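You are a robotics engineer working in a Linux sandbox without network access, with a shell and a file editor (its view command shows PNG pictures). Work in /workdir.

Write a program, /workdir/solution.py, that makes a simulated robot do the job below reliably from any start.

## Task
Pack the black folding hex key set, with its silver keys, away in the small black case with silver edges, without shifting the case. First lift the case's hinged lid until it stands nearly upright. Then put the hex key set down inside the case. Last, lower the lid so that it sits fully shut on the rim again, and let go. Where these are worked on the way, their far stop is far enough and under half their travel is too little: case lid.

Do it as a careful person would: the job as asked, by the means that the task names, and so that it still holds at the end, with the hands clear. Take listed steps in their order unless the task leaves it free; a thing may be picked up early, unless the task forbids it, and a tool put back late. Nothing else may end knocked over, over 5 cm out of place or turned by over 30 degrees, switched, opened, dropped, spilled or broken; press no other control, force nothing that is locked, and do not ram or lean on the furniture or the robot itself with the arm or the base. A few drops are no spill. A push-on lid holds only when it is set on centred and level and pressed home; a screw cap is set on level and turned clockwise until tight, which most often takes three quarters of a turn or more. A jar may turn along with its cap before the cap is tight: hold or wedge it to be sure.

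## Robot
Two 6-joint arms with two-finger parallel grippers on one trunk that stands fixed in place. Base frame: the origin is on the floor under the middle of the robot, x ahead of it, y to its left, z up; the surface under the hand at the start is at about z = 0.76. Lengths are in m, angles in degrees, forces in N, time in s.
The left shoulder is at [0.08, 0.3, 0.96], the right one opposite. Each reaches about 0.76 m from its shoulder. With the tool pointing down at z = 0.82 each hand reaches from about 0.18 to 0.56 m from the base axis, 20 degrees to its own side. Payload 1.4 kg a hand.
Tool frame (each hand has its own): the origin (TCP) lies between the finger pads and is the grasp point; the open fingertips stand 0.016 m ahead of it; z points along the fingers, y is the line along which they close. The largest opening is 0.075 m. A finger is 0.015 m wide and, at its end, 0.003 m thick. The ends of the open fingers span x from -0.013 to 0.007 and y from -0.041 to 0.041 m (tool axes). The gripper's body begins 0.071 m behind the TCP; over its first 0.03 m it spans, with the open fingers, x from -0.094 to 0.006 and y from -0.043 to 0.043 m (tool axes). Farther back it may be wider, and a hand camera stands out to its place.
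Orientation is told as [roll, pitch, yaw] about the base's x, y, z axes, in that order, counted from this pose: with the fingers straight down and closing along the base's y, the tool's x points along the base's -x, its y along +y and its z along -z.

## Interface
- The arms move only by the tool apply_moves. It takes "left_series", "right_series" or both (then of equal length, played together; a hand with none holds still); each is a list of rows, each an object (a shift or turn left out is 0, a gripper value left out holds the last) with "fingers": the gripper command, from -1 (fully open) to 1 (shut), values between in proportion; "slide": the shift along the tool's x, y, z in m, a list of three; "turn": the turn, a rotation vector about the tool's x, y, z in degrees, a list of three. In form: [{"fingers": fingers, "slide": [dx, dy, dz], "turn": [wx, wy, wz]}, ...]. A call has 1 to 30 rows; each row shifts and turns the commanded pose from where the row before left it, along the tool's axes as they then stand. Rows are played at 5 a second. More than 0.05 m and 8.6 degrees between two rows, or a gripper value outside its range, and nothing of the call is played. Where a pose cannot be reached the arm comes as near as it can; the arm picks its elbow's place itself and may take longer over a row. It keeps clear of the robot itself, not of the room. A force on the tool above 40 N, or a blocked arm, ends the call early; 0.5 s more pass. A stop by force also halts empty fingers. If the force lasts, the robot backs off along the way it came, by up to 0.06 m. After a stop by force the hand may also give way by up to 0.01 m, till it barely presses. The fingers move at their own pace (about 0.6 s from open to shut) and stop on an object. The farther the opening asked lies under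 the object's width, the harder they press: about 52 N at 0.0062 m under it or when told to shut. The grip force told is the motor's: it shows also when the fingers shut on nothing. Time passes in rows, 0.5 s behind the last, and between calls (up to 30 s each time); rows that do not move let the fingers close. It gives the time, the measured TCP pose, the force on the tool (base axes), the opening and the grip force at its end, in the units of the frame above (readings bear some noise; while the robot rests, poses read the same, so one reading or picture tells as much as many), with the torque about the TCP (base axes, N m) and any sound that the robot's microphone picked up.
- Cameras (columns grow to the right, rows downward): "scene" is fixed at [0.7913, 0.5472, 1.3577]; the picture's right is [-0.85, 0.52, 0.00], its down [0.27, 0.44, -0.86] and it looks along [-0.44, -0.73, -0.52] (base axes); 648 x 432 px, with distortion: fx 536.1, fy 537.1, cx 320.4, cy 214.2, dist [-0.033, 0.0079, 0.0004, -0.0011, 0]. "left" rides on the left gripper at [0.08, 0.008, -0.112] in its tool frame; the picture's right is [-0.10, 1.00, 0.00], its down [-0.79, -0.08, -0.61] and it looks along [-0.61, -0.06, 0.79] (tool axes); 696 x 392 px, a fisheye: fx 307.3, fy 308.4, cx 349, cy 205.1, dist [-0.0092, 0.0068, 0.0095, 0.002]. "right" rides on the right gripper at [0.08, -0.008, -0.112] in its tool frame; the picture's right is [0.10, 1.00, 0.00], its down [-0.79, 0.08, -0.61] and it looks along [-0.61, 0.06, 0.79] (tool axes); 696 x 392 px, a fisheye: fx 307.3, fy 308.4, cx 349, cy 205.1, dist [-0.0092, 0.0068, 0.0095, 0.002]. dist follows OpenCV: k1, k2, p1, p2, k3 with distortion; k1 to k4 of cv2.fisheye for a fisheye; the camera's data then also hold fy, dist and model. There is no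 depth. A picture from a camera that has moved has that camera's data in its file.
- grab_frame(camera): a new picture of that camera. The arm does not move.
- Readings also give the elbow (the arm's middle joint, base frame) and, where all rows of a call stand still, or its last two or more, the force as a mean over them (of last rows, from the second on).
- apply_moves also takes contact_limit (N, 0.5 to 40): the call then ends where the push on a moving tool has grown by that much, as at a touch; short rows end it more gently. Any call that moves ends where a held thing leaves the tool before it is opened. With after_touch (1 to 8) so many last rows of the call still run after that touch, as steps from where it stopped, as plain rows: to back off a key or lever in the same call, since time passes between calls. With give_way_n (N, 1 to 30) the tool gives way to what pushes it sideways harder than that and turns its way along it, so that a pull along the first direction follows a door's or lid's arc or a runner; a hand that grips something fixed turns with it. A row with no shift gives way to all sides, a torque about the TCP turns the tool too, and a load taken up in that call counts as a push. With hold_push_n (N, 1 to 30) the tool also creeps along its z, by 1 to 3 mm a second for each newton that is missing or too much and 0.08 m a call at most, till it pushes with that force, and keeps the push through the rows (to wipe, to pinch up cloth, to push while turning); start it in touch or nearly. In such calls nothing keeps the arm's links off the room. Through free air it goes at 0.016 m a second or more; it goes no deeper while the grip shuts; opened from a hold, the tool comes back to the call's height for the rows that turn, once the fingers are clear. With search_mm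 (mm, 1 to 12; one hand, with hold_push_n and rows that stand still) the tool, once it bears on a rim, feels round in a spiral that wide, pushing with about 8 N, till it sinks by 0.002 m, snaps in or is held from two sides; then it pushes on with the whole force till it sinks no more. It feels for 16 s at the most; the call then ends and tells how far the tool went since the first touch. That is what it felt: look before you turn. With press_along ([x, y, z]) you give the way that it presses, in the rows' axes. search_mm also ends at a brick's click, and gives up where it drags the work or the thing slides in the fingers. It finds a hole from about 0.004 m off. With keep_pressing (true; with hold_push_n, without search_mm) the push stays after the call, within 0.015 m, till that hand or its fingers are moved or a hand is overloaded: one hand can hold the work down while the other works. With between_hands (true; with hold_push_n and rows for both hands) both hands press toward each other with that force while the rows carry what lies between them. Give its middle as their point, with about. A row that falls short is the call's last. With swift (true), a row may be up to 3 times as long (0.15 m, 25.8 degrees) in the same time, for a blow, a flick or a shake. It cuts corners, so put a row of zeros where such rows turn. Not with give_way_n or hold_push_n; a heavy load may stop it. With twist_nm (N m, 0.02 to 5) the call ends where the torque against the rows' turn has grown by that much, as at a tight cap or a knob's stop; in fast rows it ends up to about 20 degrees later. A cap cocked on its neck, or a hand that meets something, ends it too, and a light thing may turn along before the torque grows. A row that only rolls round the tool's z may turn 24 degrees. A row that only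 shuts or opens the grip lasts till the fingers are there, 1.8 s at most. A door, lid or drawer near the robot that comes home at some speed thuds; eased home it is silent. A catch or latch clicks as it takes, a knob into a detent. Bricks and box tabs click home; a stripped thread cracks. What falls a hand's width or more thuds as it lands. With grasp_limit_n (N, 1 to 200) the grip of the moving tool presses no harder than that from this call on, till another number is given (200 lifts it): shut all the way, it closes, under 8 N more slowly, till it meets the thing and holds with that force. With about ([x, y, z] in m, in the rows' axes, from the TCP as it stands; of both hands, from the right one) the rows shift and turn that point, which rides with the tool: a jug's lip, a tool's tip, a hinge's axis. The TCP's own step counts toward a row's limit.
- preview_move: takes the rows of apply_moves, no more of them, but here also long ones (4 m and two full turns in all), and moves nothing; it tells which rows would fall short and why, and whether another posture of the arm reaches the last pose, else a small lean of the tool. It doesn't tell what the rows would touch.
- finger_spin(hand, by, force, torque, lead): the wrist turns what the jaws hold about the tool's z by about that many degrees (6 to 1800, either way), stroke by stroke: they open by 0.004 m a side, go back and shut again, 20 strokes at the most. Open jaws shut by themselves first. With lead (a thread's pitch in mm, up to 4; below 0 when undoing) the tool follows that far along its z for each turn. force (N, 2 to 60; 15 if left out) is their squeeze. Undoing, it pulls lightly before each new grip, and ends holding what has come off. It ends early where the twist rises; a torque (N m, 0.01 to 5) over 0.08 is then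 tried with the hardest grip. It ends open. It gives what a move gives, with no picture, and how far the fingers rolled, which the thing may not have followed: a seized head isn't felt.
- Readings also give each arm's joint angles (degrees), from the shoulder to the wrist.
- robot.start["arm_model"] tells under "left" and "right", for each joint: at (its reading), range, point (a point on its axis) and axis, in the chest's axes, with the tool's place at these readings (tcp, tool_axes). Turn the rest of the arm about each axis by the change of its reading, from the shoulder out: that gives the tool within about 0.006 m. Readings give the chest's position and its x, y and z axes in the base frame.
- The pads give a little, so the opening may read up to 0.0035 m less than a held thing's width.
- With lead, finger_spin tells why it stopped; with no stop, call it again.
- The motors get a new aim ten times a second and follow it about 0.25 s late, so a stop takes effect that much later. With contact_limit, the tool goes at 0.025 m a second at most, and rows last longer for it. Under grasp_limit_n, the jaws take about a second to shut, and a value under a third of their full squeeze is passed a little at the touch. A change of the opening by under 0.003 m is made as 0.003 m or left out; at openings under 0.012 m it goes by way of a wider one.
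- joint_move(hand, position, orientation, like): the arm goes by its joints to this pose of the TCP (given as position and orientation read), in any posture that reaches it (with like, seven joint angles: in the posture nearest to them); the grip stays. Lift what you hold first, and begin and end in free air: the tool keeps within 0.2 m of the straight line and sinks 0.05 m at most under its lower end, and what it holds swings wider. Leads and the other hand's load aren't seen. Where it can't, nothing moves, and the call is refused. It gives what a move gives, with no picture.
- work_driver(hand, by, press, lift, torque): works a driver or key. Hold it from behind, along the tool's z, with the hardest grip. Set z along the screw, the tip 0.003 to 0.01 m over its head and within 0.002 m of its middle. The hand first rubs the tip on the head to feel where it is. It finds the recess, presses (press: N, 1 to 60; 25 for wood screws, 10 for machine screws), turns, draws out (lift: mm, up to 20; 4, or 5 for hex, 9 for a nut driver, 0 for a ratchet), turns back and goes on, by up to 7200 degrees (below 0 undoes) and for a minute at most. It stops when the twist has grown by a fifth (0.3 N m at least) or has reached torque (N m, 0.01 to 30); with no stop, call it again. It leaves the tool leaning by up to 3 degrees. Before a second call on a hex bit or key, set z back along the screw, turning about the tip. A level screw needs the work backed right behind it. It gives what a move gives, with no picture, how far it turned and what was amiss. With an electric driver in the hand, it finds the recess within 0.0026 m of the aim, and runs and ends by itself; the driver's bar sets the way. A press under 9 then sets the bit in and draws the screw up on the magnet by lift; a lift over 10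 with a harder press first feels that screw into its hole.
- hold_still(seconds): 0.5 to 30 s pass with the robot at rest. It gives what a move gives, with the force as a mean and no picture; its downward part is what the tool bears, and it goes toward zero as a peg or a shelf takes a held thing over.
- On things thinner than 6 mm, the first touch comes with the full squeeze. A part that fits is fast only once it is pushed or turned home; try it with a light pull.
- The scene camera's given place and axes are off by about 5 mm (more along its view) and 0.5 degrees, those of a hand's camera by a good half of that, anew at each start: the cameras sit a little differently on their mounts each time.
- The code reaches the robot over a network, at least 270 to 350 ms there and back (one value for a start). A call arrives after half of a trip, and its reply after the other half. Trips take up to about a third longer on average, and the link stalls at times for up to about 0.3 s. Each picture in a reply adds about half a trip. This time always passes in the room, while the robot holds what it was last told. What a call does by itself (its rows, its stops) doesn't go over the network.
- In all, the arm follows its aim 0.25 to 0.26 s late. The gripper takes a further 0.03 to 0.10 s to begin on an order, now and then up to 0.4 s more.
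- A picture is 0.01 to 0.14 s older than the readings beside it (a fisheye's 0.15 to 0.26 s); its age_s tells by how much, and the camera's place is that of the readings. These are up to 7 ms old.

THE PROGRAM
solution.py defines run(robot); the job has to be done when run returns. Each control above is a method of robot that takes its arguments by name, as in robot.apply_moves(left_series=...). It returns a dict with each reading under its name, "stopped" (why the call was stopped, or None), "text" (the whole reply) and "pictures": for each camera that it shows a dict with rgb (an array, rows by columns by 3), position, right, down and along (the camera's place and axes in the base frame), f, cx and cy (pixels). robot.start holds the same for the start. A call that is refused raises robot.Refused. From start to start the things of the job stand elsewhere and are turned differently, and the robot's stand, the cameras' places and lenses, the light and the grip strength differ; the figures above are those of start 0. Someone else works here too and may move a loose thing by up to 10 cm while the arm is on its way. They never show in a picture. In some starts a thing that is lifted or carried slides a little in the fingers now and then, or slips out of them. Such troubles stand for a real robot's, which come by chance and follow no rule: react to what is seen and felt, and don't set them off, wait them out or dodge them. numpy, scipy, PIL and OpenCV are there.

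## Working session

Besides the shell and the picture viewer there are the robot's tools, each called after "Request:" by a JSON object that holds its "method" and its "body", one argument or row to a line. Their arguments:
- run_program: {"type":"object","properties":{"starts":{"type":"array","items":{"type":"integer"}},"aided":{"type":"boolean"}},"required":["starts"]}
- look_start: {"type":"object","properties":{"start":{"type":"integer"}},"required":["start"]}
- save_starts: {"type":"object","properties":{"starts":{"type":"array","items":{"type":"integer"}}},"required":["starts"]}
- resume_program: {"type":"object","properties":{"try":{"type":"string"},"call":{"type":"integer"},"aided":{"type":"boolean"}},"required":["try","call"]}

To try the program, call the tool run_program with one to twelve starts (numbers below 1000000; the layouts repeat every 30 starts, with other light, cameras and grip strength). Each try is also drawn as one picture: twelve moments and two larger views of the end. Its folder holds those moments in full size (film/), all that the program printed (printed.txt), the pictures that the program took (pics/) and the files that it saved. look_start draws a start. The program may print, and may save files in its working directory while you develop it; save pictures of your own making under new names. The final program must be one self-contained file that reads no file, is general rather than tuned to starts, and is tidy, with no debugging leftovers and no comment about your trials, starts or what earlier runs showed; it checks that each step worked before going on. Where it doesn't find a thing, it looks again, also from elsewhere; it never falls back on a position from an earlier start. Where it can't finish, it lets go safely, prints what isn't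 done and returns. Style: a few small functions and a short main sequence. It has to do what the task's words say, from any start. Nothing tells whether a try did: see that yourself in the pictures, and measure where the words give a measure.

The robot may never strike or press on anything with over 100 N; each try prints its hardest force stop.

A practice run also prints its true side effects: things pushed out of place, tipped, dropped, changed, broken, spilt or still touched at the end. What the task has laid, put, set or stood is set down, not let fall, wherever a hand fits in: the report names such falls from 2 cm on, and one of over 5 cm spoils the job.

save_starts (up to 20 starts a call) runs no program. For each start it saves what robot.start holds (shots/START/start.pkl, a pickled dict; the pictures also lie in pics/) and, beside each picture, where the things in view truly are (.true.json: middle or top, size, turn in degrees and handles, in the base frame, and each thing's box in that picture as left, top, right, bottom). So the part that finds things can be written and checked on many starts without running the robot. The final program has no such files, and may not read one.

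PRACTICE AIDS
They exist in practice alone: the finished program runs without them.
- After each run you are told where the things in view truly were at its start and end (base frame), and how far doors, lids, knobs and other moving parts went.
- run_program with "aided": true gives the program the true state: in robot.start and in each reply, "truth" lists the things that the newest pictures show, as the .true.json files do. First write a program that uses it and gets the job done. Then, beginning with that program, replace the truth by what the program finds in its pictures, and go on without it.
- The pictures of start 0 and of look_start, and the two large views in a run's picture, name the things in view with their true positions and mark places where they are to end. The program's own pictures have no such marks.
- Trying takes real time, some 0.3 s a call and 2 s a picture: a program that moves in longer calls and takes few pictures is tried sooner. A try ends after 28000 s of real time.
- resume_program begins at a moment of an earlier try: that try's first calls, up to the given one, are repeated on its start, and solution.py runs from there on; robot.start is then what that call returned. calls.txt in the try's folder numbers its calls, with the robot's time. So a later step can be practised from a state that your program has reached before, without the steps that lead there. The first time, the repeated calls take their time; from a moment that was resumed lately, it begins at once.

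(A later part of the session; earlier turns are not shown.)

```bash
cd /workdir && ls dev runs | head -120 && wc -l dev/p*.py dev/d1.py && cat dev/p1.py
```

```text
dev:
arm.py
build.py
common.py
d1.py
dbg.py
dims0.pkl
dims1.pkl
drop.py
drops1.pkl
drops2.pkl
e.py
e1.py
e2.py
e3.py
e4.py
e5.py
find.py
fing.pkl
fing2.pkl
jl.py
jl2.py
kin.py
lay.py
lg.sh
lib0.py
models.py
mont.py
old
ov.py
p1.py
p2.py
p3.py
p4.py
ref.pkl
rs.py
sl.py
sub.py
t1.pkl
t1.py
t10.py
t11.py
t12.py
t13.py
t14.py
t15.py
t16.py
t17.py
t18.py
t19.py
t2.py
t20.py
t21.py
t22.py
t23.py
t24.py
t25.py
t26.py
t27.py
t28.py
t29.py
t3.py
t30.py
t31.py
t32.py
t33.py
t34.py
t35.py
t36.py
t37.py
t38.py
t39.py
t4.py
t40.py
t41.py
t42.py
t43.py
t44.py
t45.py
t46.py
t47.py
t48.py
t49.py
t5.py
t50.py
t51.py
t52.py
t53.py
t54.py
t6.py
t7.py
t8.py
t9.py
tiles.py
vis.py
vw.py
x1.py
x2.py
x3.py
x4.py
x5.py

runs:
003_start16
004_start16
005_start14
006_start22
007_start21
008_start21
009_start3
010_start13
010_start18
011_start50
011_start8
012_start21
012_start23
013_start21
014_start21
015_start11
  336 dev/p1.py
  231 dev/p2.py
  309 dev/p3.py
  317 dev/p4.py
  105 dev/d1.py
 1298 total
"""Opens the small case, sets the hex key set down inside it and shuts the lid.

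Things are found by fitting edge models to the pictures. Each contact is planned for the hand that reaches it best,
measured again with that hand's camera just before the touch, and checked afterwards.
"""
import cv2
import numpy as np
from numpy.linalg import inv, norm
from scipy.linalg import eigvalsh
from scipy.ndimage import distance_transform_edt, map_coordinates
from scipy.spatial import ConvexHull
from scipy.spatial.transform import Rotation

X, Y, Z = np.eye(3)
TABLE, CLUTTER = 0.76, 0.83
RANDOM = np.random.default_rng(0)


class Setback(Exception):
    """One attempt at a step went wrong; the step can be tried again."""


class NotFound(Setback):
    """A thing was not seen from any place."""


# ---------------------------------------------------------------- geometry

def unit(v):
    return v / (norm(v, axis=-1, keepdims=True) + 1e-12)


def rot(axis, degrees=1.0):
    v = np.asarray(axis, float) * np.asarray(degrees, float)[..., None]
    return Rotation.from_rotvec(v.reshape(-1, 3), degrees=True).as_matrix().reshape(v.shape + (3,))


def turn_of(R):
    return Rotation.from_matrix(R).as_rotvec(degrees=True)


def frame(R=np.eye(3), p=(0, 0, 0)):
    R, p = np.asarray(R), np.asarray(p)
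    T = np.zeros(np.broadcast_shapes(R.shape[:-2], p.shape[:-1]) + (4, 4))
    T[..., :3, :3], T[..., :3, 3], T[..., 3, 3] = R, p, 1
    return T


def shift(p):
    return frame(p=p)


def about(R, point):
    return frame(R, point - (R @ point[..., None])[..., 0])


def place(T, points):
    return points @ np.swapaxes(T[..., :3, :3], -1, -2) + T[..., None, :3, 3]


def grid(*axes):
    return np.stack(np.meshgrid(*axes, indexing='ij'), -1).reshape(-1, len(axes)).astype(float)


def over(value):
    return np.maximum(value, 0)


def on_top(points):
    return (np.abs(points[..., :2] - [0.525, 0]) < [0.325, 0.45]).all(-1)


def cheapest(cost, low, high, count):
    """The numbers between low and high with the least cost: random samples, then ever closer ones round the best."""
    low, high = np.array(low, float), np.array(high, float)
    x = RANDOM.uniform(low, high, (count, len(low)))
    for spread in (0.1, 0.06, 0.04, 0.02, 0.01, 0.005, 0):
        costs = np.concatenate([cost(part) for part in np.array_split(x, len(x) // 300 + 1)])
        best = x[costs.argsort()[:count // 100]]
        noise = RANDOM.normal(0, spread, (20 * len(best), len(low))) * (high - low)
        x = np.r_[best, np.clip(np.repeat(best, 20, 0) + noise, low, high)]
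    return costs.min(), best[0]


def around(x, low, high):
    """Narrow bounds round the numbers x, within the wide ones."""
    reach = 0.04 * np.subtract(high, low)
    return np.maximum(x - reach, low), np.minimum(x + reach, high)


# ---------------------------------------------------------------- edge models in pictures

AIR, BLACK, METAL, GREY, HIDDEN = range(5)


class Solid:
    """A convex part: its bounding planes, and points and directions along its edges."""

    def __init__(self, look, *corners):
        corners = np.concatenate(corners)
        self.look, self.planes = look, np.unique(ConvexHull(corners).equations.round(6), axis=0)
        on = np.abs(corners @ self.planes[:, :3].T + self.planes[:, 3]) < 1e-5
        points, along = [], []
        for i, j in zip(*np.nonzero(np.triu(on.astype(int) @ on.T >= 2, 1))):
            edge = corners[j] - corners[i]
            n = int(norm(edge) / 0.004) + 1
            points += [corners[i] + edge * (k + 0.5) / n for k in range(n)]
            along += [unit(edge)] * n
        self.points, self.along = np.array(points), np.array(along)

    def hit(self, origin, rays):
        """How far along each ray the part is met (9 where it is missed), and how squarely."""
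        slope = rays @ self.planes[:, :3].T + 1e-12
        t = -(self.planes[:, :3] @ origin + self.planes[:, 3]) / slope
        enter, leave = np.where(slope < 0, t, 0), np.where(slope > 0, t, 9).min(1)
        face = np.arange(len(rays)), enter.argmax(1)
        return np.where(enter[face] < leave, enter[face], 9), -slope[face] / norm(rays, axis=1)


class Picture:
    """A picture as two planes: red, in which black parts stand out, and red less blue, in which grey ones do."""

    def __init__(self, data):
        self.data = data
        self.pose = frame(np.stack([data[k] for k in ('right', 'down', 'along')], 1), data['position'])
        rgb = cv2.GaussianBlur(data['rgb'].astype(np.float32), (0, 0), 0.7)
        self.planes = red, warm = np.stack([rgb[..., 0], over(rgb[..., 0] - rgb[..., 2])])
        self.wood = ((warm > 0.25 * red) & (red > 0.5 * np.median(red))).astype(np.float32)

    @property
    def eye(self):
        return self.pose[:3, 3]

    def pixel(self, points):
        x, y, z = np.moveaxis((points - self.eye) @ self.pose[:3, :3], -1, 0)
        c, r = self.data, np.hypot(x, y) + 1e-9
        if c['model'] == 'fisheye':
            a, terms = np.minimum(np.arctan2(r, z), 1.5), c['dist']
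        else:
            a, terms = np.minimum(r / np.maximum(z, 1e-6), 1.5), c['dist'][:2]
        scale = a * np.polyval([*terms[::-1], 1], a * a) / r
        return np.stack([c['cx'] + c['f'] * x * scale, c['cy'] + c['fy'] * y * scale], -1)

    def inside(self, uv):
        c = self.data
        framed = ((uv > 3) & (uv < np.array(c['rgb'].shape[1::-1]) - 4)).all(-1)
        return framed & (np.hypot(uv[..., 0] - c['cx'], uv[..., 1] - c['cy']) < 1.08 * c['f'])

    def shows(self, marked, points):
        """Which points fall on marked pixels."""
        uv = self.pixel(points)
        return self.inside(uv) & (map_coordinates(marked, uv.T[::-1], order=0) > 0)

    def covered(self, points, scene):
        """Which points lie in or behind the solids of a scene."""
        rays = points - self.eye
        return np.any([rays[:, 0] > 9] + [s.hit(place(inv(T), self.eye)[0], rays @ T[:3, :3])[0] < 1 for solids, T in scene for s in solids], 0)

    def value(self, plane, uv, order=1):
        return map_coordinates(self.planes, np.broadcast_arrays(plane, uv[..., 1], uv[..., 0]), order=order, mode='nearest')


class Outline:
    """The edges of a scene, a list of (solids, pose), that show in a picture as a step from dark to light.

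    Black faces count unless they are seen so flat that they mirror; grey ones count against the wooden top.
    """

    def __init__(self, pic, scene, count=9999):
        parts = [(g, s, T, inv(T)) for g, (solids, T) in enumerate(scene) for s in solids]
        drawn = [part for part in parts if part[1].look != HIDDEN]
        group = np.concatenate([[g] * len(s.points) for g, s, _, _ in drawn])
        rays = np.concatenate([place(T, s.points) for _, s, T, _ in drawn]) - pic.eye
        along = np.concatenate([s.along @ T[:3, :3].T for _, s, T, _ in drawn])
        reach = norm(rays, axis=1)
        across = unit(np.cross(along, rays)) * reach[:, None] / pic.data['f']
        fan = np.concatenate([rays + k * across for k in (-1.7, -0.3, 0.3, 1.7, 0)])
        hits = np.array([s.hit(place(back, pic.eye)[0], fan @ back[:3, :3].T) for _, s, _, back in parts])
        first = hits[:, 0].argmin(0)
        (depth, square), first = hits[first, :, np.arange(len(fan))].T.reshape(2, 5, -1), first.reshape(5, -1)
        behind = pic.eye + rays * (TABLE - pic.eye[2]) / np.minimum(rays[:, 2:], -1e-6)
        looks = np.where(depth < 9, np.array([s.look for _, s, _, _ in parts])[first], AIR)[:4]
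        black = (looks[1:3] == BLACK).any(0)
        dark = looks == np.where(black, BLACK, GREY)
        shown = (dark[0] == dark[1]) & (dark[1] != dark[2]) & (dark[2] == dark[3])
        shown &= np.where(black, np.where(dark[1], square[0], square[3]) > 0.2, (looks == AIR).any(0) & on_top(behind))
        shown &= (looks != HIDDEN).all(0) & (depth[4] > 1 - 0.002 / reach) & pic.inside(pic.pixel(rays + pic.eye))
        shown &= shown.cumsum() % max(1, shown.sum() // count) == 0
        ends = pic.eye + np.stack([rays, rays + across * np.where(dark[1], 1, -1)[:, None]], 1)
        self.pic, self.plane, self.size = pic, np.where(black, 0, 1)[shown], shown.sum()
        self.local = [place(inv(T), ends[shown & (group == g)].reshape(-1, 3)) for g, (_, T) in enumerate(scene)]

    def pixels(self, scene):
        """Where the edges lie for other poses of the scene, and the way to their lighter side."""
        uv = self.pic.pixel(np.concatenate([place(T, p) for (_, T), p in zip(scene, self.local) if len(p)], -2))
        return uv[..., ::2, :], unit(uv[..., 1::2, :] - uv[..., ::2, :])

    def contrast(self, scene, *steps):
        uv, normal = self.pixels(scene)
        dark, light = (np.stack([self.pic.value(self.plane, uv + side * k * normal, 0) for k in steps]) for side in (-1, 1))
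        return (np.clip((light - dark) / (light + dark + 25), -0.2, 0.5) * self.pic.inside(uv)).mean((0, -1))

    def offsets(self, uv, normal, span):
        """For each edge point: how far along its normal the picture's step lies, and how clear it is."""
        t = np.arange(-span - 2, span + 2.1, 0.5)
        line = self.pic.value(self.plane[:, None], uv[:, None] + t[:, None] * normal[:, None])
        rise, level, t = line[:, 4:] - line[:, :-4], line[:, 4:] + line[:, :-4] + 25, t[3:-3]
        peak = (rise[:, 1:-1] >= rise[:, :-2]) & (rise[:, 1:-1] >= rise[:, 2:])
        clear = np.minimum(rise / level, 0.3)[:, 1:-1] / 0.3 * peak
        n, i = np.arange(len(uv)), (clear * np.exp(-0.7 * (t / span) ** 2)).argmax(1)
        a, b, c = rise[n, i], rise[n, i + 1], rise[n, i + 2]
        return t[i] + 0.25 * np.clip((a - c) / (a - 2 * b + c - 1e-6), -1, 1), np.clip(clear[n, i] * 2 - 0.4, 0, 1)


def fit(pic, model, prior, sigma, start, spans):
    """Adjusts the numbers of model(numbers) till its edges lie on the picture's. Gives a score, the numbers and the doubt left in them.

    The score is the share of edges found; it is low unless they are found in both directions of the picture.
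    """
    x, sigma = np.array(start, float), np.asarray(sigma, float)
    for span in spans:
        edges = Outline(pic, model(x))
        if edges.size < 20:
            return 0.0, x, sigma
        uv, normal = edges.pixels(model(x))
        offset, clear = edges.offsets(uv, normal, span)
        J = ((edges.pixels(model(x + 0.01 * np.diag(sigma)))[0] - uv) * normal).sum(-1).T * 100
        step, pull = np.zeros(len(x)), (prior - x) / np.where(sigma > 0, sigma, np.inf)
        for scale in (0.6, 0.4, 0.3, 0.3):
            w = 0.3 * clear / (1 + ((offset - J @ step) / (scale * span)) ** 2) ** 2
            step = np.linalg.solve(J.T * w @ J + np.eye(len(x)), J.T * w @ offset + pull)
        x += step * sigma
    found = clear * np.exp(-((offset - J @ step) / 1.5) ** 2)
    ways = normal.T * np.where(edges.plane, 0.4, 1)
    shares = eigvalsh(ways * found @ normal + 0.5 * np.eye(2), ways @ normal + np.eye(2))
    return float(np.sqrt(shares.prod())), x, sigma * np.sqrt(np.diag(inv(J.T * w @ J + np.eye(len(x)))))


def best_fit(pic, model, prior, sigma, starts, spans=(14, 10, 7, 5, 3, 2)):
    return max((fit(pic, model, prior, sigma, x, spans) for x in starts), key=lambda result: result[0])


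def peaks(scores, tries, apart, count):
    found = []
    for _ in range(count):
        found.append(tries[scores.argmax()])
        scores = np.where((np.abs(tries - found[-1]) < apart).all(1), -9, scores)
    return found


# ---------------------------------------------------------------- the things
# The case's x runs along the hinge, its y from the front to the hinge; both things have their origin under their middle.

RIM, LID_TOP, FLOOR = 0.09, 0.11, 0.004
HALF = np.array([0.0675, 0.0376])
HINGE = np.array([0, 0.038, RIM])
KEYS_MIDDLE = np.array([0, 0, 0.0095])


def strip(i, j, heights):
    corners = HALF + [(-0.009, 0.0001), (0.0001, -0.009), (0.0018, 0.0018)]
    return Solid(METAL, [(i * x, j * y, z) for x, y in corners for z in heights])


def slab(look, heights, wider=0.0):
    return Solid(look, grid(*np.outer(HALF + wider, [-1, 1]), heights))


def side_plate(s):
    outline = [(-0.046, 0.003), (-0.043, 0), (0.042, 0), (0.047, 0.005), (0.047, 0.0135), (0.042, 0.0185), (-0.043, 0.0185), (-0.046, 0.0155)]
    return Solid(BLACK, [(x, s * y, z) for x, z in outline for y in (0.0113, 0.0154)])


BODY = [slab(BLACK, (0, RIM + 0.0001))] + [strip(i, j, (0, RIM)) for i in (-1, 1) for j in (-1, 1)]
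LID = [slab(BLACK, (RIM - 0.0001, 0.105)), slab(METAL, (0.105, LID_TOP), 0.0003), slab(GREY, (LID_TOP, LID_TOP + 0.0001), 0.0003),
       Solid(GREY, grid((-0.05, -0.03), (-0.0415, -0.0377), (0.1, 0.1127))), strip(-1, -1, (RIM, 0.105)), strip(1, -1, (RIM, 0.105))]
KEYS = [side_plate(-1), side_plate(1), Solid(BLACK, grid((-0.0395, 0.0415), (-0.0144, 0.0144), (0, 0.0025))),
        Solid(METAL, grid([0.0434], (-0.0095, 0.0095), (0.006, 0.0173)), grid([-0.009], [0.0095], (0.0295, 0.0325)),
              grid([-0.029], [-0.0095], (0.02, 0.025)))]


def hinged(angle):
    return about(rot(-X, angle), HINGE)


def rolled(angle):
    """The hex key set as it lies when it is rolled about its long axis."""
    return shift(0.006 * np.abs(np.sin(np.radians(angle)))[..., None] * Z) @ about(rot(X, angle), KEYS_MIDDLE)


class Thing:
    """What is known of a thing. Its angle is that of the lid, or the roll of the hex key set."""

    def __init__(self, name, parts, size, height, angle_doubt):
        self.name, self.parts, self.size, self.height, self.angle_doubt = name, parts, size, height, angle_doubt
        self.place, self.yaw, self.angle, self.angles, self.may_be = None, 0.0, 0.0, [0], on_top
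        self.only_spotted = True  # till a hand's camera has measured it, it may stand the other way round

    @property
    def pose(self):
        return frame(rot(Z, self.yaw), self.place)

    def model(self, error, mask):
        """The scene for the numbers: place (3), yaw, three from which error() makes the camera's error, angle."""
        return lambda x: self.parts(error(x[..., 4:7]) @ frame(rot(Z, x[..., 3]), x[..., :3]), x[..., 7]) + mask

    def search(self, pic, angle, doubt, mask):
        """Tries every place and yaw where the picture shows something black on the wooden top."""
        model, pitch, turn = self.model(lambda v: about(rot(v), pic.eye), mask), 0.003 + 0.025 * self.size, np.eye(8)[3]
        likely = cv2.erode(pic.planes[0], np.ones((int(self.size * 300),) * 2)) < 0.3 * np.median(pic.planes[0]) + 15
        likely &= cv2.blur(pic.wood, (int(self.size * 1000) + 30,) * 2) > 0.25

        def fitting(x):
            middles = x[:, :3] + 0.3 * self.size * Z
            return pic.shows(likely, middles) & ~pic.covered(middles, mask) & self.may_be(middles)

        def plausible(x):
            body = place(frame(rot(Z, x[3]), x[:3]), self.size * grid(np.linspace(-0.7, 0.7, 5), (-0.25, 0, 0.25), [0.3]))
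            return fitting(x[None])[0] and (self.may_be(body) & pic.inside(pic.pixel(body)) & ~pic.covered(body, mask)).mean() > 0.7

        spots = grid(np.arange(0.2, 0.85, pitch), np.arange(-0.45, 0.45, pitch), [TABLE], *[[0]] * 4, [angle])
        spots = spots[fitting(spots)]
        if not len(spots):
            return 0.0, None
        spots[:, 3] = np.degrees(np.arctan2(*(spots[:, :2] - pic.eye[:2]).T[::-1]))
        middle = spots[norm(pic.pixel(spots[:, :3]) - [pic.data['cx'], 0.7 * pic.data['cy']], axis=1).argmin()]
        turns, scores = np.arange(0, 360, 9)[:, None] * turn, []
        for t in turns:
            edges = Outline(pic, model(middle + t), 40)
            scores.append(edges.contrast(model(spots + t), pitch * 550) if edges.size else np.zeros(len(spots)))
        starts = peaks(np.concatenate(scores), np.concatenate(spots + turns[:, None]), [0.02, 0.02, 1, 25, 1, 1, 1, 1], 12)
        sigma = [0.02, 0.02, 0.002, 15, doubt, doubt, doubt, self.angle_doubt * (angle > 0)]
        results = [fit(pic, model, x, sigma, x, (6, 4, 3, 2)) for s in starts for x in (s, s + 180 * turn)]
        return max(((score * plausible(x), x) for score, x, _ in results), key=lambda result: result[0])
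```

```bash
cd /workdir && cat dev/p2.py
```

```text
# ---------------------------------------------------------------- the arms
# Joints are base, shoulder, elbow (0 when stretched), wrist pitch, wrist yaw and roll.

SHOULDER, UPPER, FORE, LINK, HAND, OFFSET = 0.96, 0.264, 0.2522, 0.074, 0.1663, 0.044
LOWEST, HIGHEST = np.array([[-100, -60, 12, -84, -84, -113], [100, 110, 140, 84, 84, 113]])
PARKED = np.array([0, -50, 116, 40, 0, 0.0])
SAG = np.array([0, 0.7, -0.7, 1.6, 0, 0])
WIDE, EMPTY = 0.075, 0.012
SEEN = 0.47  # the least score of a fit that is believed


def to_joints(root, T):
    """The joint angles for tool poses. Beyond the arm's reach the elbow's angle is negative."""
    x, z = T[..., :3, 0], T[..., :3, 2]
    w = T[..., :3, 3] - OFFSET * x - HAND * z - root
    out = unit(w * [1, 1, 0])
    pitch = np.arctan2(-z[..., 2], (z * out).sum(-1))
    r, h = (w * out).sum(-1) - LINK * np.cos(pitch) - 0.02, w[..., 2] + LINK * np.sin(pitch)
    stretch = (r * r + h * h - UPPER ** 2 - FORE ** 2) / (2 * UPPER * FORE)
    elbow = np.arccos(np.clip(stretch, -1, 1)) - over(stretch - 1)
    shoulder = np.arctan2(r, h) - np.arctan2(FORE * np.sin(elbow), UPPER + FORE * np.cos(elbow))
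    down = -np.sin(pitch)[..., None] * out - np.cos(pitch)[..., None] * Z
    yaw = np.arcsin(np.clip((z * np.cross(Z, out)).sum(-1), -1, 1))
    roll = np.arctan2((x * np.cross(z, down)).sum(-1), (x * down).sum(-1))
    wrist = pitch - shoulder - elbow + np.radians(76.24)
    return np.degrees(np.stack([np.arctan2(w[..., 1], w[..., 0]), shoulder, elbow, wrist, yaw, roll], -1))


def to_pose(root, q):
    base, shoulder, elbow, pitch, yaw, roll = np.moveaxis(q, -1, 0)
    return (frame(rot(Z, base), root) @ frame(rot(Y, shoulder), 0.02 * X) @ frame(rot(Y, elbow), UPPER * Z)
            @ frame(rot(Y, pitch + 13.76), FORE * Z) @ frame(rot(X, -yaw), LINK * Z) @ frame(rot(Z, roll)) @ shift([OFFSET, 0, HAND]))


def sunk(height):
    """A cost for parts of the arm that come down toward the other things on the top."""
    return np.interp(height - CLUTTER, [-0.06, -0.01, 0.01, 0.035], [3.2, 2.6, 0.6, 0])


def strain(q):
    """A cost that is small for easy postures with the wrist well up, and 10 or more beyond the joints' limits or with the wrist at the stand."""
    wrist = UPPER * np.exp(1j * np.radians(q[..., 1])) + FORE * np.exp(1j * np.radians(q[..., 1] + q[..., 2]))
    at_stand = 100 * over(np.minimum(0.18 - wrist.imag * np.cos(np.radians(q[..., 0])), -wrist.real))
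    beyond = (over(LOWEST - q) + over(q - HIGHEST)).sum(-1) + at_stand
    near = (over(1 - np.minimum(q - LOWEST, HIGHEST - q) / [9, 9, 25, 9, 9, 9]) ** 2).sum(-1)
    return near + 0.2 * (q[..., 4] / 90) ** 2 + sunk(SHOULDER + wrist.real - 0.035) + 10 * (beyond > 0) + beyond


def stick(q):
    """By how many degrees friction holds each joint back; the shoulder's grows as the arm reaches out."""
    return np.array([0.19, min(0.4 + 0.011 * abs(q[1]), 0.92), 0.42, 0.28, 0.3, 0.25])


def shut_hand():
    """Points on the shut fingers, the gripper's body, its motor and its camera, in the tool's frame."""
    fingers = [(x, s * np.interp(-z, [-0.016, 0.015, 0.052], [0.003, 0.007, 0.021]), z)
               for z in np.linspace(0.016, -0.062, 10) for x in np.linspace(0.007, z - 0.024, 2 + int((0.02 - z) / 0.025)) for s in (-1, 1)]
    body = grid(np.linspace(-0.094, 0.006, 5), np.linspace(-0.043, 0.043, 5), (-0.071, -0.1))
    body = body[(np.abs(body[:, 0] + 0.044) > 0.04) | (np.abs(body[:, 1]) > 0.04)]
    motor = np.concatenate(rot(Z, np.arange(0, 360, 45))[:, None] @ grid([0.033], [0], (-0.125, -0.155, -0.19))[..., None])[..., 0] - OFFSET * X
    return np.r_[fingers, body, motor, grid((0.063, 0.105), (-0.025, 0.025), (-0.1, -0.145)), grid((0.02, 0.04), [0], [-0.12])]


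SHUT_HAND, FINGER_POINTS = shut_hand(), 64  # so many of its points lie on the fingers


def hand_points(gap):
    on_fingers = np.arange(len(SHUT_HAND))[:, None] < FINGER_POINTS
    return SHUT_HAND + np.multiply.outer(gap / 2, np.sign(SHUT_HAND) * Y * on_fingers)


def finger(s):
    tip = grid((0.0073, -0.0042), (-s * 0.0004, s * 0.0022), [0.0131])
    middle = grid((0.0078, -0.033), (s * 0.0008, s * 0.0069), [-0.015])
    return [Solid(BLACK, tip, middle), Solid(BLACK, middle, grid((0.0085, -0.075), (s * 0.0008, s * 0.0216), [-0.052]))]


FINGERS = {s: finger(s) for s in (-1, 1)}
FINGER_MASKS = {s: [Solid(HIDDEN, grid((0.01, -0.012), (-s * 0.003, s * 0.006), [0.018]), grid((0.01, -0.09), (-s * 0.003, s * 0.024), (-0.052, -0.07)))]
                for s in (-1, 1)}
BODY_MASK = [Solid(HIDDEN, grid((-0.1, 0.012), (-0.07, 0.07), (-0.2, -0.045)))]
KEYS_MASK = [Solid(HIDDEN, grid((-0.051, 0.051), (-0.019, 0.019), (-0.003, 0.03)))]
KEYS_POINTS = np.r_[grid(np.linspace(-0.046, 0.046, 9), (-0.0155, 0.0155), (0, 0.019)), [(-0.009, 0.01, 0.033), (-0.03, -0.01, 0.026)]]


class Hand:
    """One arm. It keeps what its camera has shown of its errors: the camera's mount and the wrist joints' offsets."""

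    def __init__(self, robot, name):
        self.robot, self.name, self.side = robot, name, 1 if name == 'left' else -1
        self.root = np.array(robot.start['chest position']) + [0.06, 0.3 * self.side, 0]
        self.signs, self.zeros = np.array([-self.side, 1, 1, 1, self.side, -self.side]), np.array([0, 0, 13.76, 0, 90, 0])
        self.note(robot.start)
        self.aim, self.bias = self.read, 0  # the commanded joint angles, and what they must lie off the wanted ones
        self.home = self.looked_from = self.read
        self.offsets, self.play_left = SAG, np.array([2.6, 1.5, 4])
        self.mount = inv(to_pose(self.root, self.read)) @ Picture(robot.start['pictures'][name]).pose
        self.given_mount, self.mount_score = self.mount, 0.4
        self.load, self.rest = None, None  # while the hex key set is held: its pose in the tool's frame, and the tool's to lay it down
        self.way_out = []  # the poses through which it draws back from its present work

    def note(self, reply):
        self.read = (np.delete(reply[self.name + '_joint angles'], 2) - self.zeros) * self.signs
        self.gap = reply[self.name + '_finger_gap']

    def foot(self, offsets):
        """The arm's root as it goes with these offsets: in the home posture the tool's place is read rightly."""
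        return self.root + (to_pose(self.root, self.home) - to_pose(self.root, self.home + offsets))[..., :3, 3]

    def pose(self, q=None, more=0):
        return to_pose(self.foot(self.offsets + more), (self.read if q is None else q) + self.offsets + more)

    def joints(self, T):
        return to_joints(self.foot(self.offsets), T) - self.offsets

    def points(self):
        own = hand_points(self.gap)
        return own if self.load is None else np.r_[own, place(self.load, KEYS_POINTS)]

    def check(self, reply):
        self.note(reply)
        if reply['stopped'] or 'short by' in reply['text']:
            self.aim, self.bias = self.read, 0
            raise Setback(reply['stopped'] or 'the arm fell short')
        if self.load is not None and self.gap < EMPTY:
            raise Setback('the hex key set has slipped out')

    def play(self, rows, **options):
        for i in range(0, len(rows), 30):
            self.check(self.robot.apply_moves(**{self.name + '_series': rows[i:i + 30]}, **options))

    def grip(self, gap, force=200):
        if abs(gap - self.gap) > 0.002:
            self.play([{'fingers': 1 - 2 * gap / WIDE}], grasp_limit_n=force)

    def jump(self, q):
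        """Goes by the robot's own joint move, which also makes the commanded pose known exactly; else by rows."""
        T = to_pose(self.root, q)
        angles = Rotation.from_matrix(T[:3, :3] @ rot(Y, 180)).as_euler('xyz', degrees=True)
        like = np.insert(q * self.signs + self.zeros, 2, 0)
        try:
            self.check(self.robot.joint_move(hand=self.name, position=T[:3, 3].tolist(), orientation=angles.tolist(), like=like.tolist()))
            self.aim, self.bias = q, 0
        except self.robot.Refused:
            self.follow([q], 0.02)

    def follow(self, path, pace):
        """Moves through these joint angles, commanding each joint ahead by what its friction holds it back."""
        aims, last, way, rows = [self.aim], self.read, 0, []
        for q in path:
            way = np.clip(way + (q - last) / 0.2, -1, 1)
            count = int(max(norm((self.pose(q) - self.pose(last))[:3, 3]) / pace, norm(q - last) / (200 * pace))) + 1
            aims += list(np.linspace(last, q, count + 1)[1:] + way * stick(q) + self.bias)
            last = q
        poses = to_pose(self.root, np.array(aims))
        for step in inv(poses[:-1]) @ poses[1:]:
            turn = turn_of(step[:3, :3])
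            count = int(max(norm(step[:3, 3]) / 0.049, norm(turn) / 8.5)) + 1
            rows += [{'slide': (step[:3, 3] @ rot(turn, k / count) / count).tolist(), 'turn': (turn / count).tolist()} for k in range(count)]
        self.play(rows)
        self.aim, self.bias = aims[-1], np.clip(self.bias + 0.6 * (last - self.read), -2, 2)

    def move(self, T, pace=0.006, tries=1):
        """Moves straight to a pose; with more tries, corrects what is left, content with less each time."""
        for k in range(tries):
            now = self.pose()
            share = np.linspace(0, 1, int(norm((T - now)[:3, 3]) / 0.02) + 2)[1:]
            poses = frame(rot(turn_of(T[:3, :3] @ now[:3, :3].T), share) @ now[:3, :3], now[:3, 3] + np.outer(share, (T - now)[:3, 3]))
            self.follow(np.clip(self.joints(poses), LOWEST - 2, HIGHEST + 2), pace)
            if norm((T - self.pose())[:3, 3]) < 0.0017 * (k + 1):
                return

    def picture(self):
        """A picture at rest, with the camera's pose corrected. Open fingers in it show how the camera sits on its mount."""
        self.check(self.robot.hold_still(seconds=1))
        pic = Picture(self.robot.grab_frame(camera=self.name)['pictures'][self.name])

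        def fingers(x):
            T = pic.pose @ inv(self.given_mount) @ shift(x)
            return [(FINGERS[s], T @ shift(s * WIDE / 2 * Y)) for s in (-1, 1)] + [(BODY_MASK, T)]

        if self.gap > WIDE - 0.002:
            score, x, _ = fit(pic, fingers, np.zeros(3), [0.003] * 3, np.zeros(3), (14, 10, 7, 5, 3, 2))
            if score > self.mount_score:
                self.mount_score, self.mount = score, shift(-x) @ self.given_mount
        pic.pose = self.pose() @ self.mount
        return pic

    def mask(self, with_load=True):
        T = self.pose()
        own = [(FINGER_MASKS[s], T @ shift(s * self.gap / 2 * Y)) for s in (-1, 1)] + [(BODY_MASK, T)]
        return own + ([(KEYS_MASK, T @ self.load)] if with_load and self.load is not None else [])

    def look(self, thing, doubt, angles, others=()):
        """Measures a thing that lies about where it is thought to; gives the fit's score, None if it is out of view."""
        pic, wrist, change = self.picture(), np.eye(6)[3:], min(norm(self.read - self.looked_from) / 80, 1)
        doubt, play = doubt + 0.002 * change, np.hypot(self.play_left, 0.3 + 0.5 * change)
        model = thing.model(lambda v: self.pose() @ inv(self.pose(more=v @ wrist)), self.mask() + list(others))
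        results = []
        for yaw, angle in grid(thing.yaw + np.array([0, 180] if thing.only_spotted else [0]), angles):
            prior = np.r_[thing.place[:2], TABLE, yaw, 0, 0, 0, angle]
            sigma = np.r_[doubt, doubt, 0.003, 100 * doubt + 0.5, play, 80 * doubt * thing.angle_doubt * (len(angles) > 1 or angle > 0)]
            edges, tries = Outline(pic, model(prior), 80), RANDOM.normal(prior, 1.8 * sigma, (5000, 8))
            if edges.size >= 30:
                starts = peaks(edges.contrast(model(tries), 3, 8), tries, sigma + 1e-6, 4)
                results.append(best_fit(pic, model, prior, sigma * [1.5, 1.5, 1, 1, 1, 1, 1, 1], starts))
        if not results:
            return None
        trust = 0.0003 if thing.only_spotted else 0.001
        score, x, left = max(results, key=lambda result: result[0] - trust * min(abs(result[1][7] - thing.angle), 50))
        if score > SEEN:
            thing.place, thing.yaw, thing.angle, thing.only_spotted = x[:3], x[3], x[7], False
            self.offsets, self.play_left, self.looked_from = self.offsets + x[4:7] @ wrist, left[4:7], self.read
        return score

    def look_at_load(self):
        """Measures how the hex key set sits between the fingers."""
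        pic, T, mask = self.picture(), self.pose(), self.mask(with_load=False)

        def load(x):
            return shift(x[..., :3]) @ about(rot(x[..., 3:]), 0.007 * Z) @ self.load

        def model(x):
            return [(KEYS, T @ load(x))] + mask

        starts = grid((-0.006, 0, 0.006), [0], [0], [0], (-24, -12, 0, 12, 24), [0])
        score, x, _ = best_fit(pic, model, np.zeros(6), [0.006, 0.0007, 0.004, 1.5, 12, 1], starts)
        if score > 0.35:
            self.load = load(x)
```

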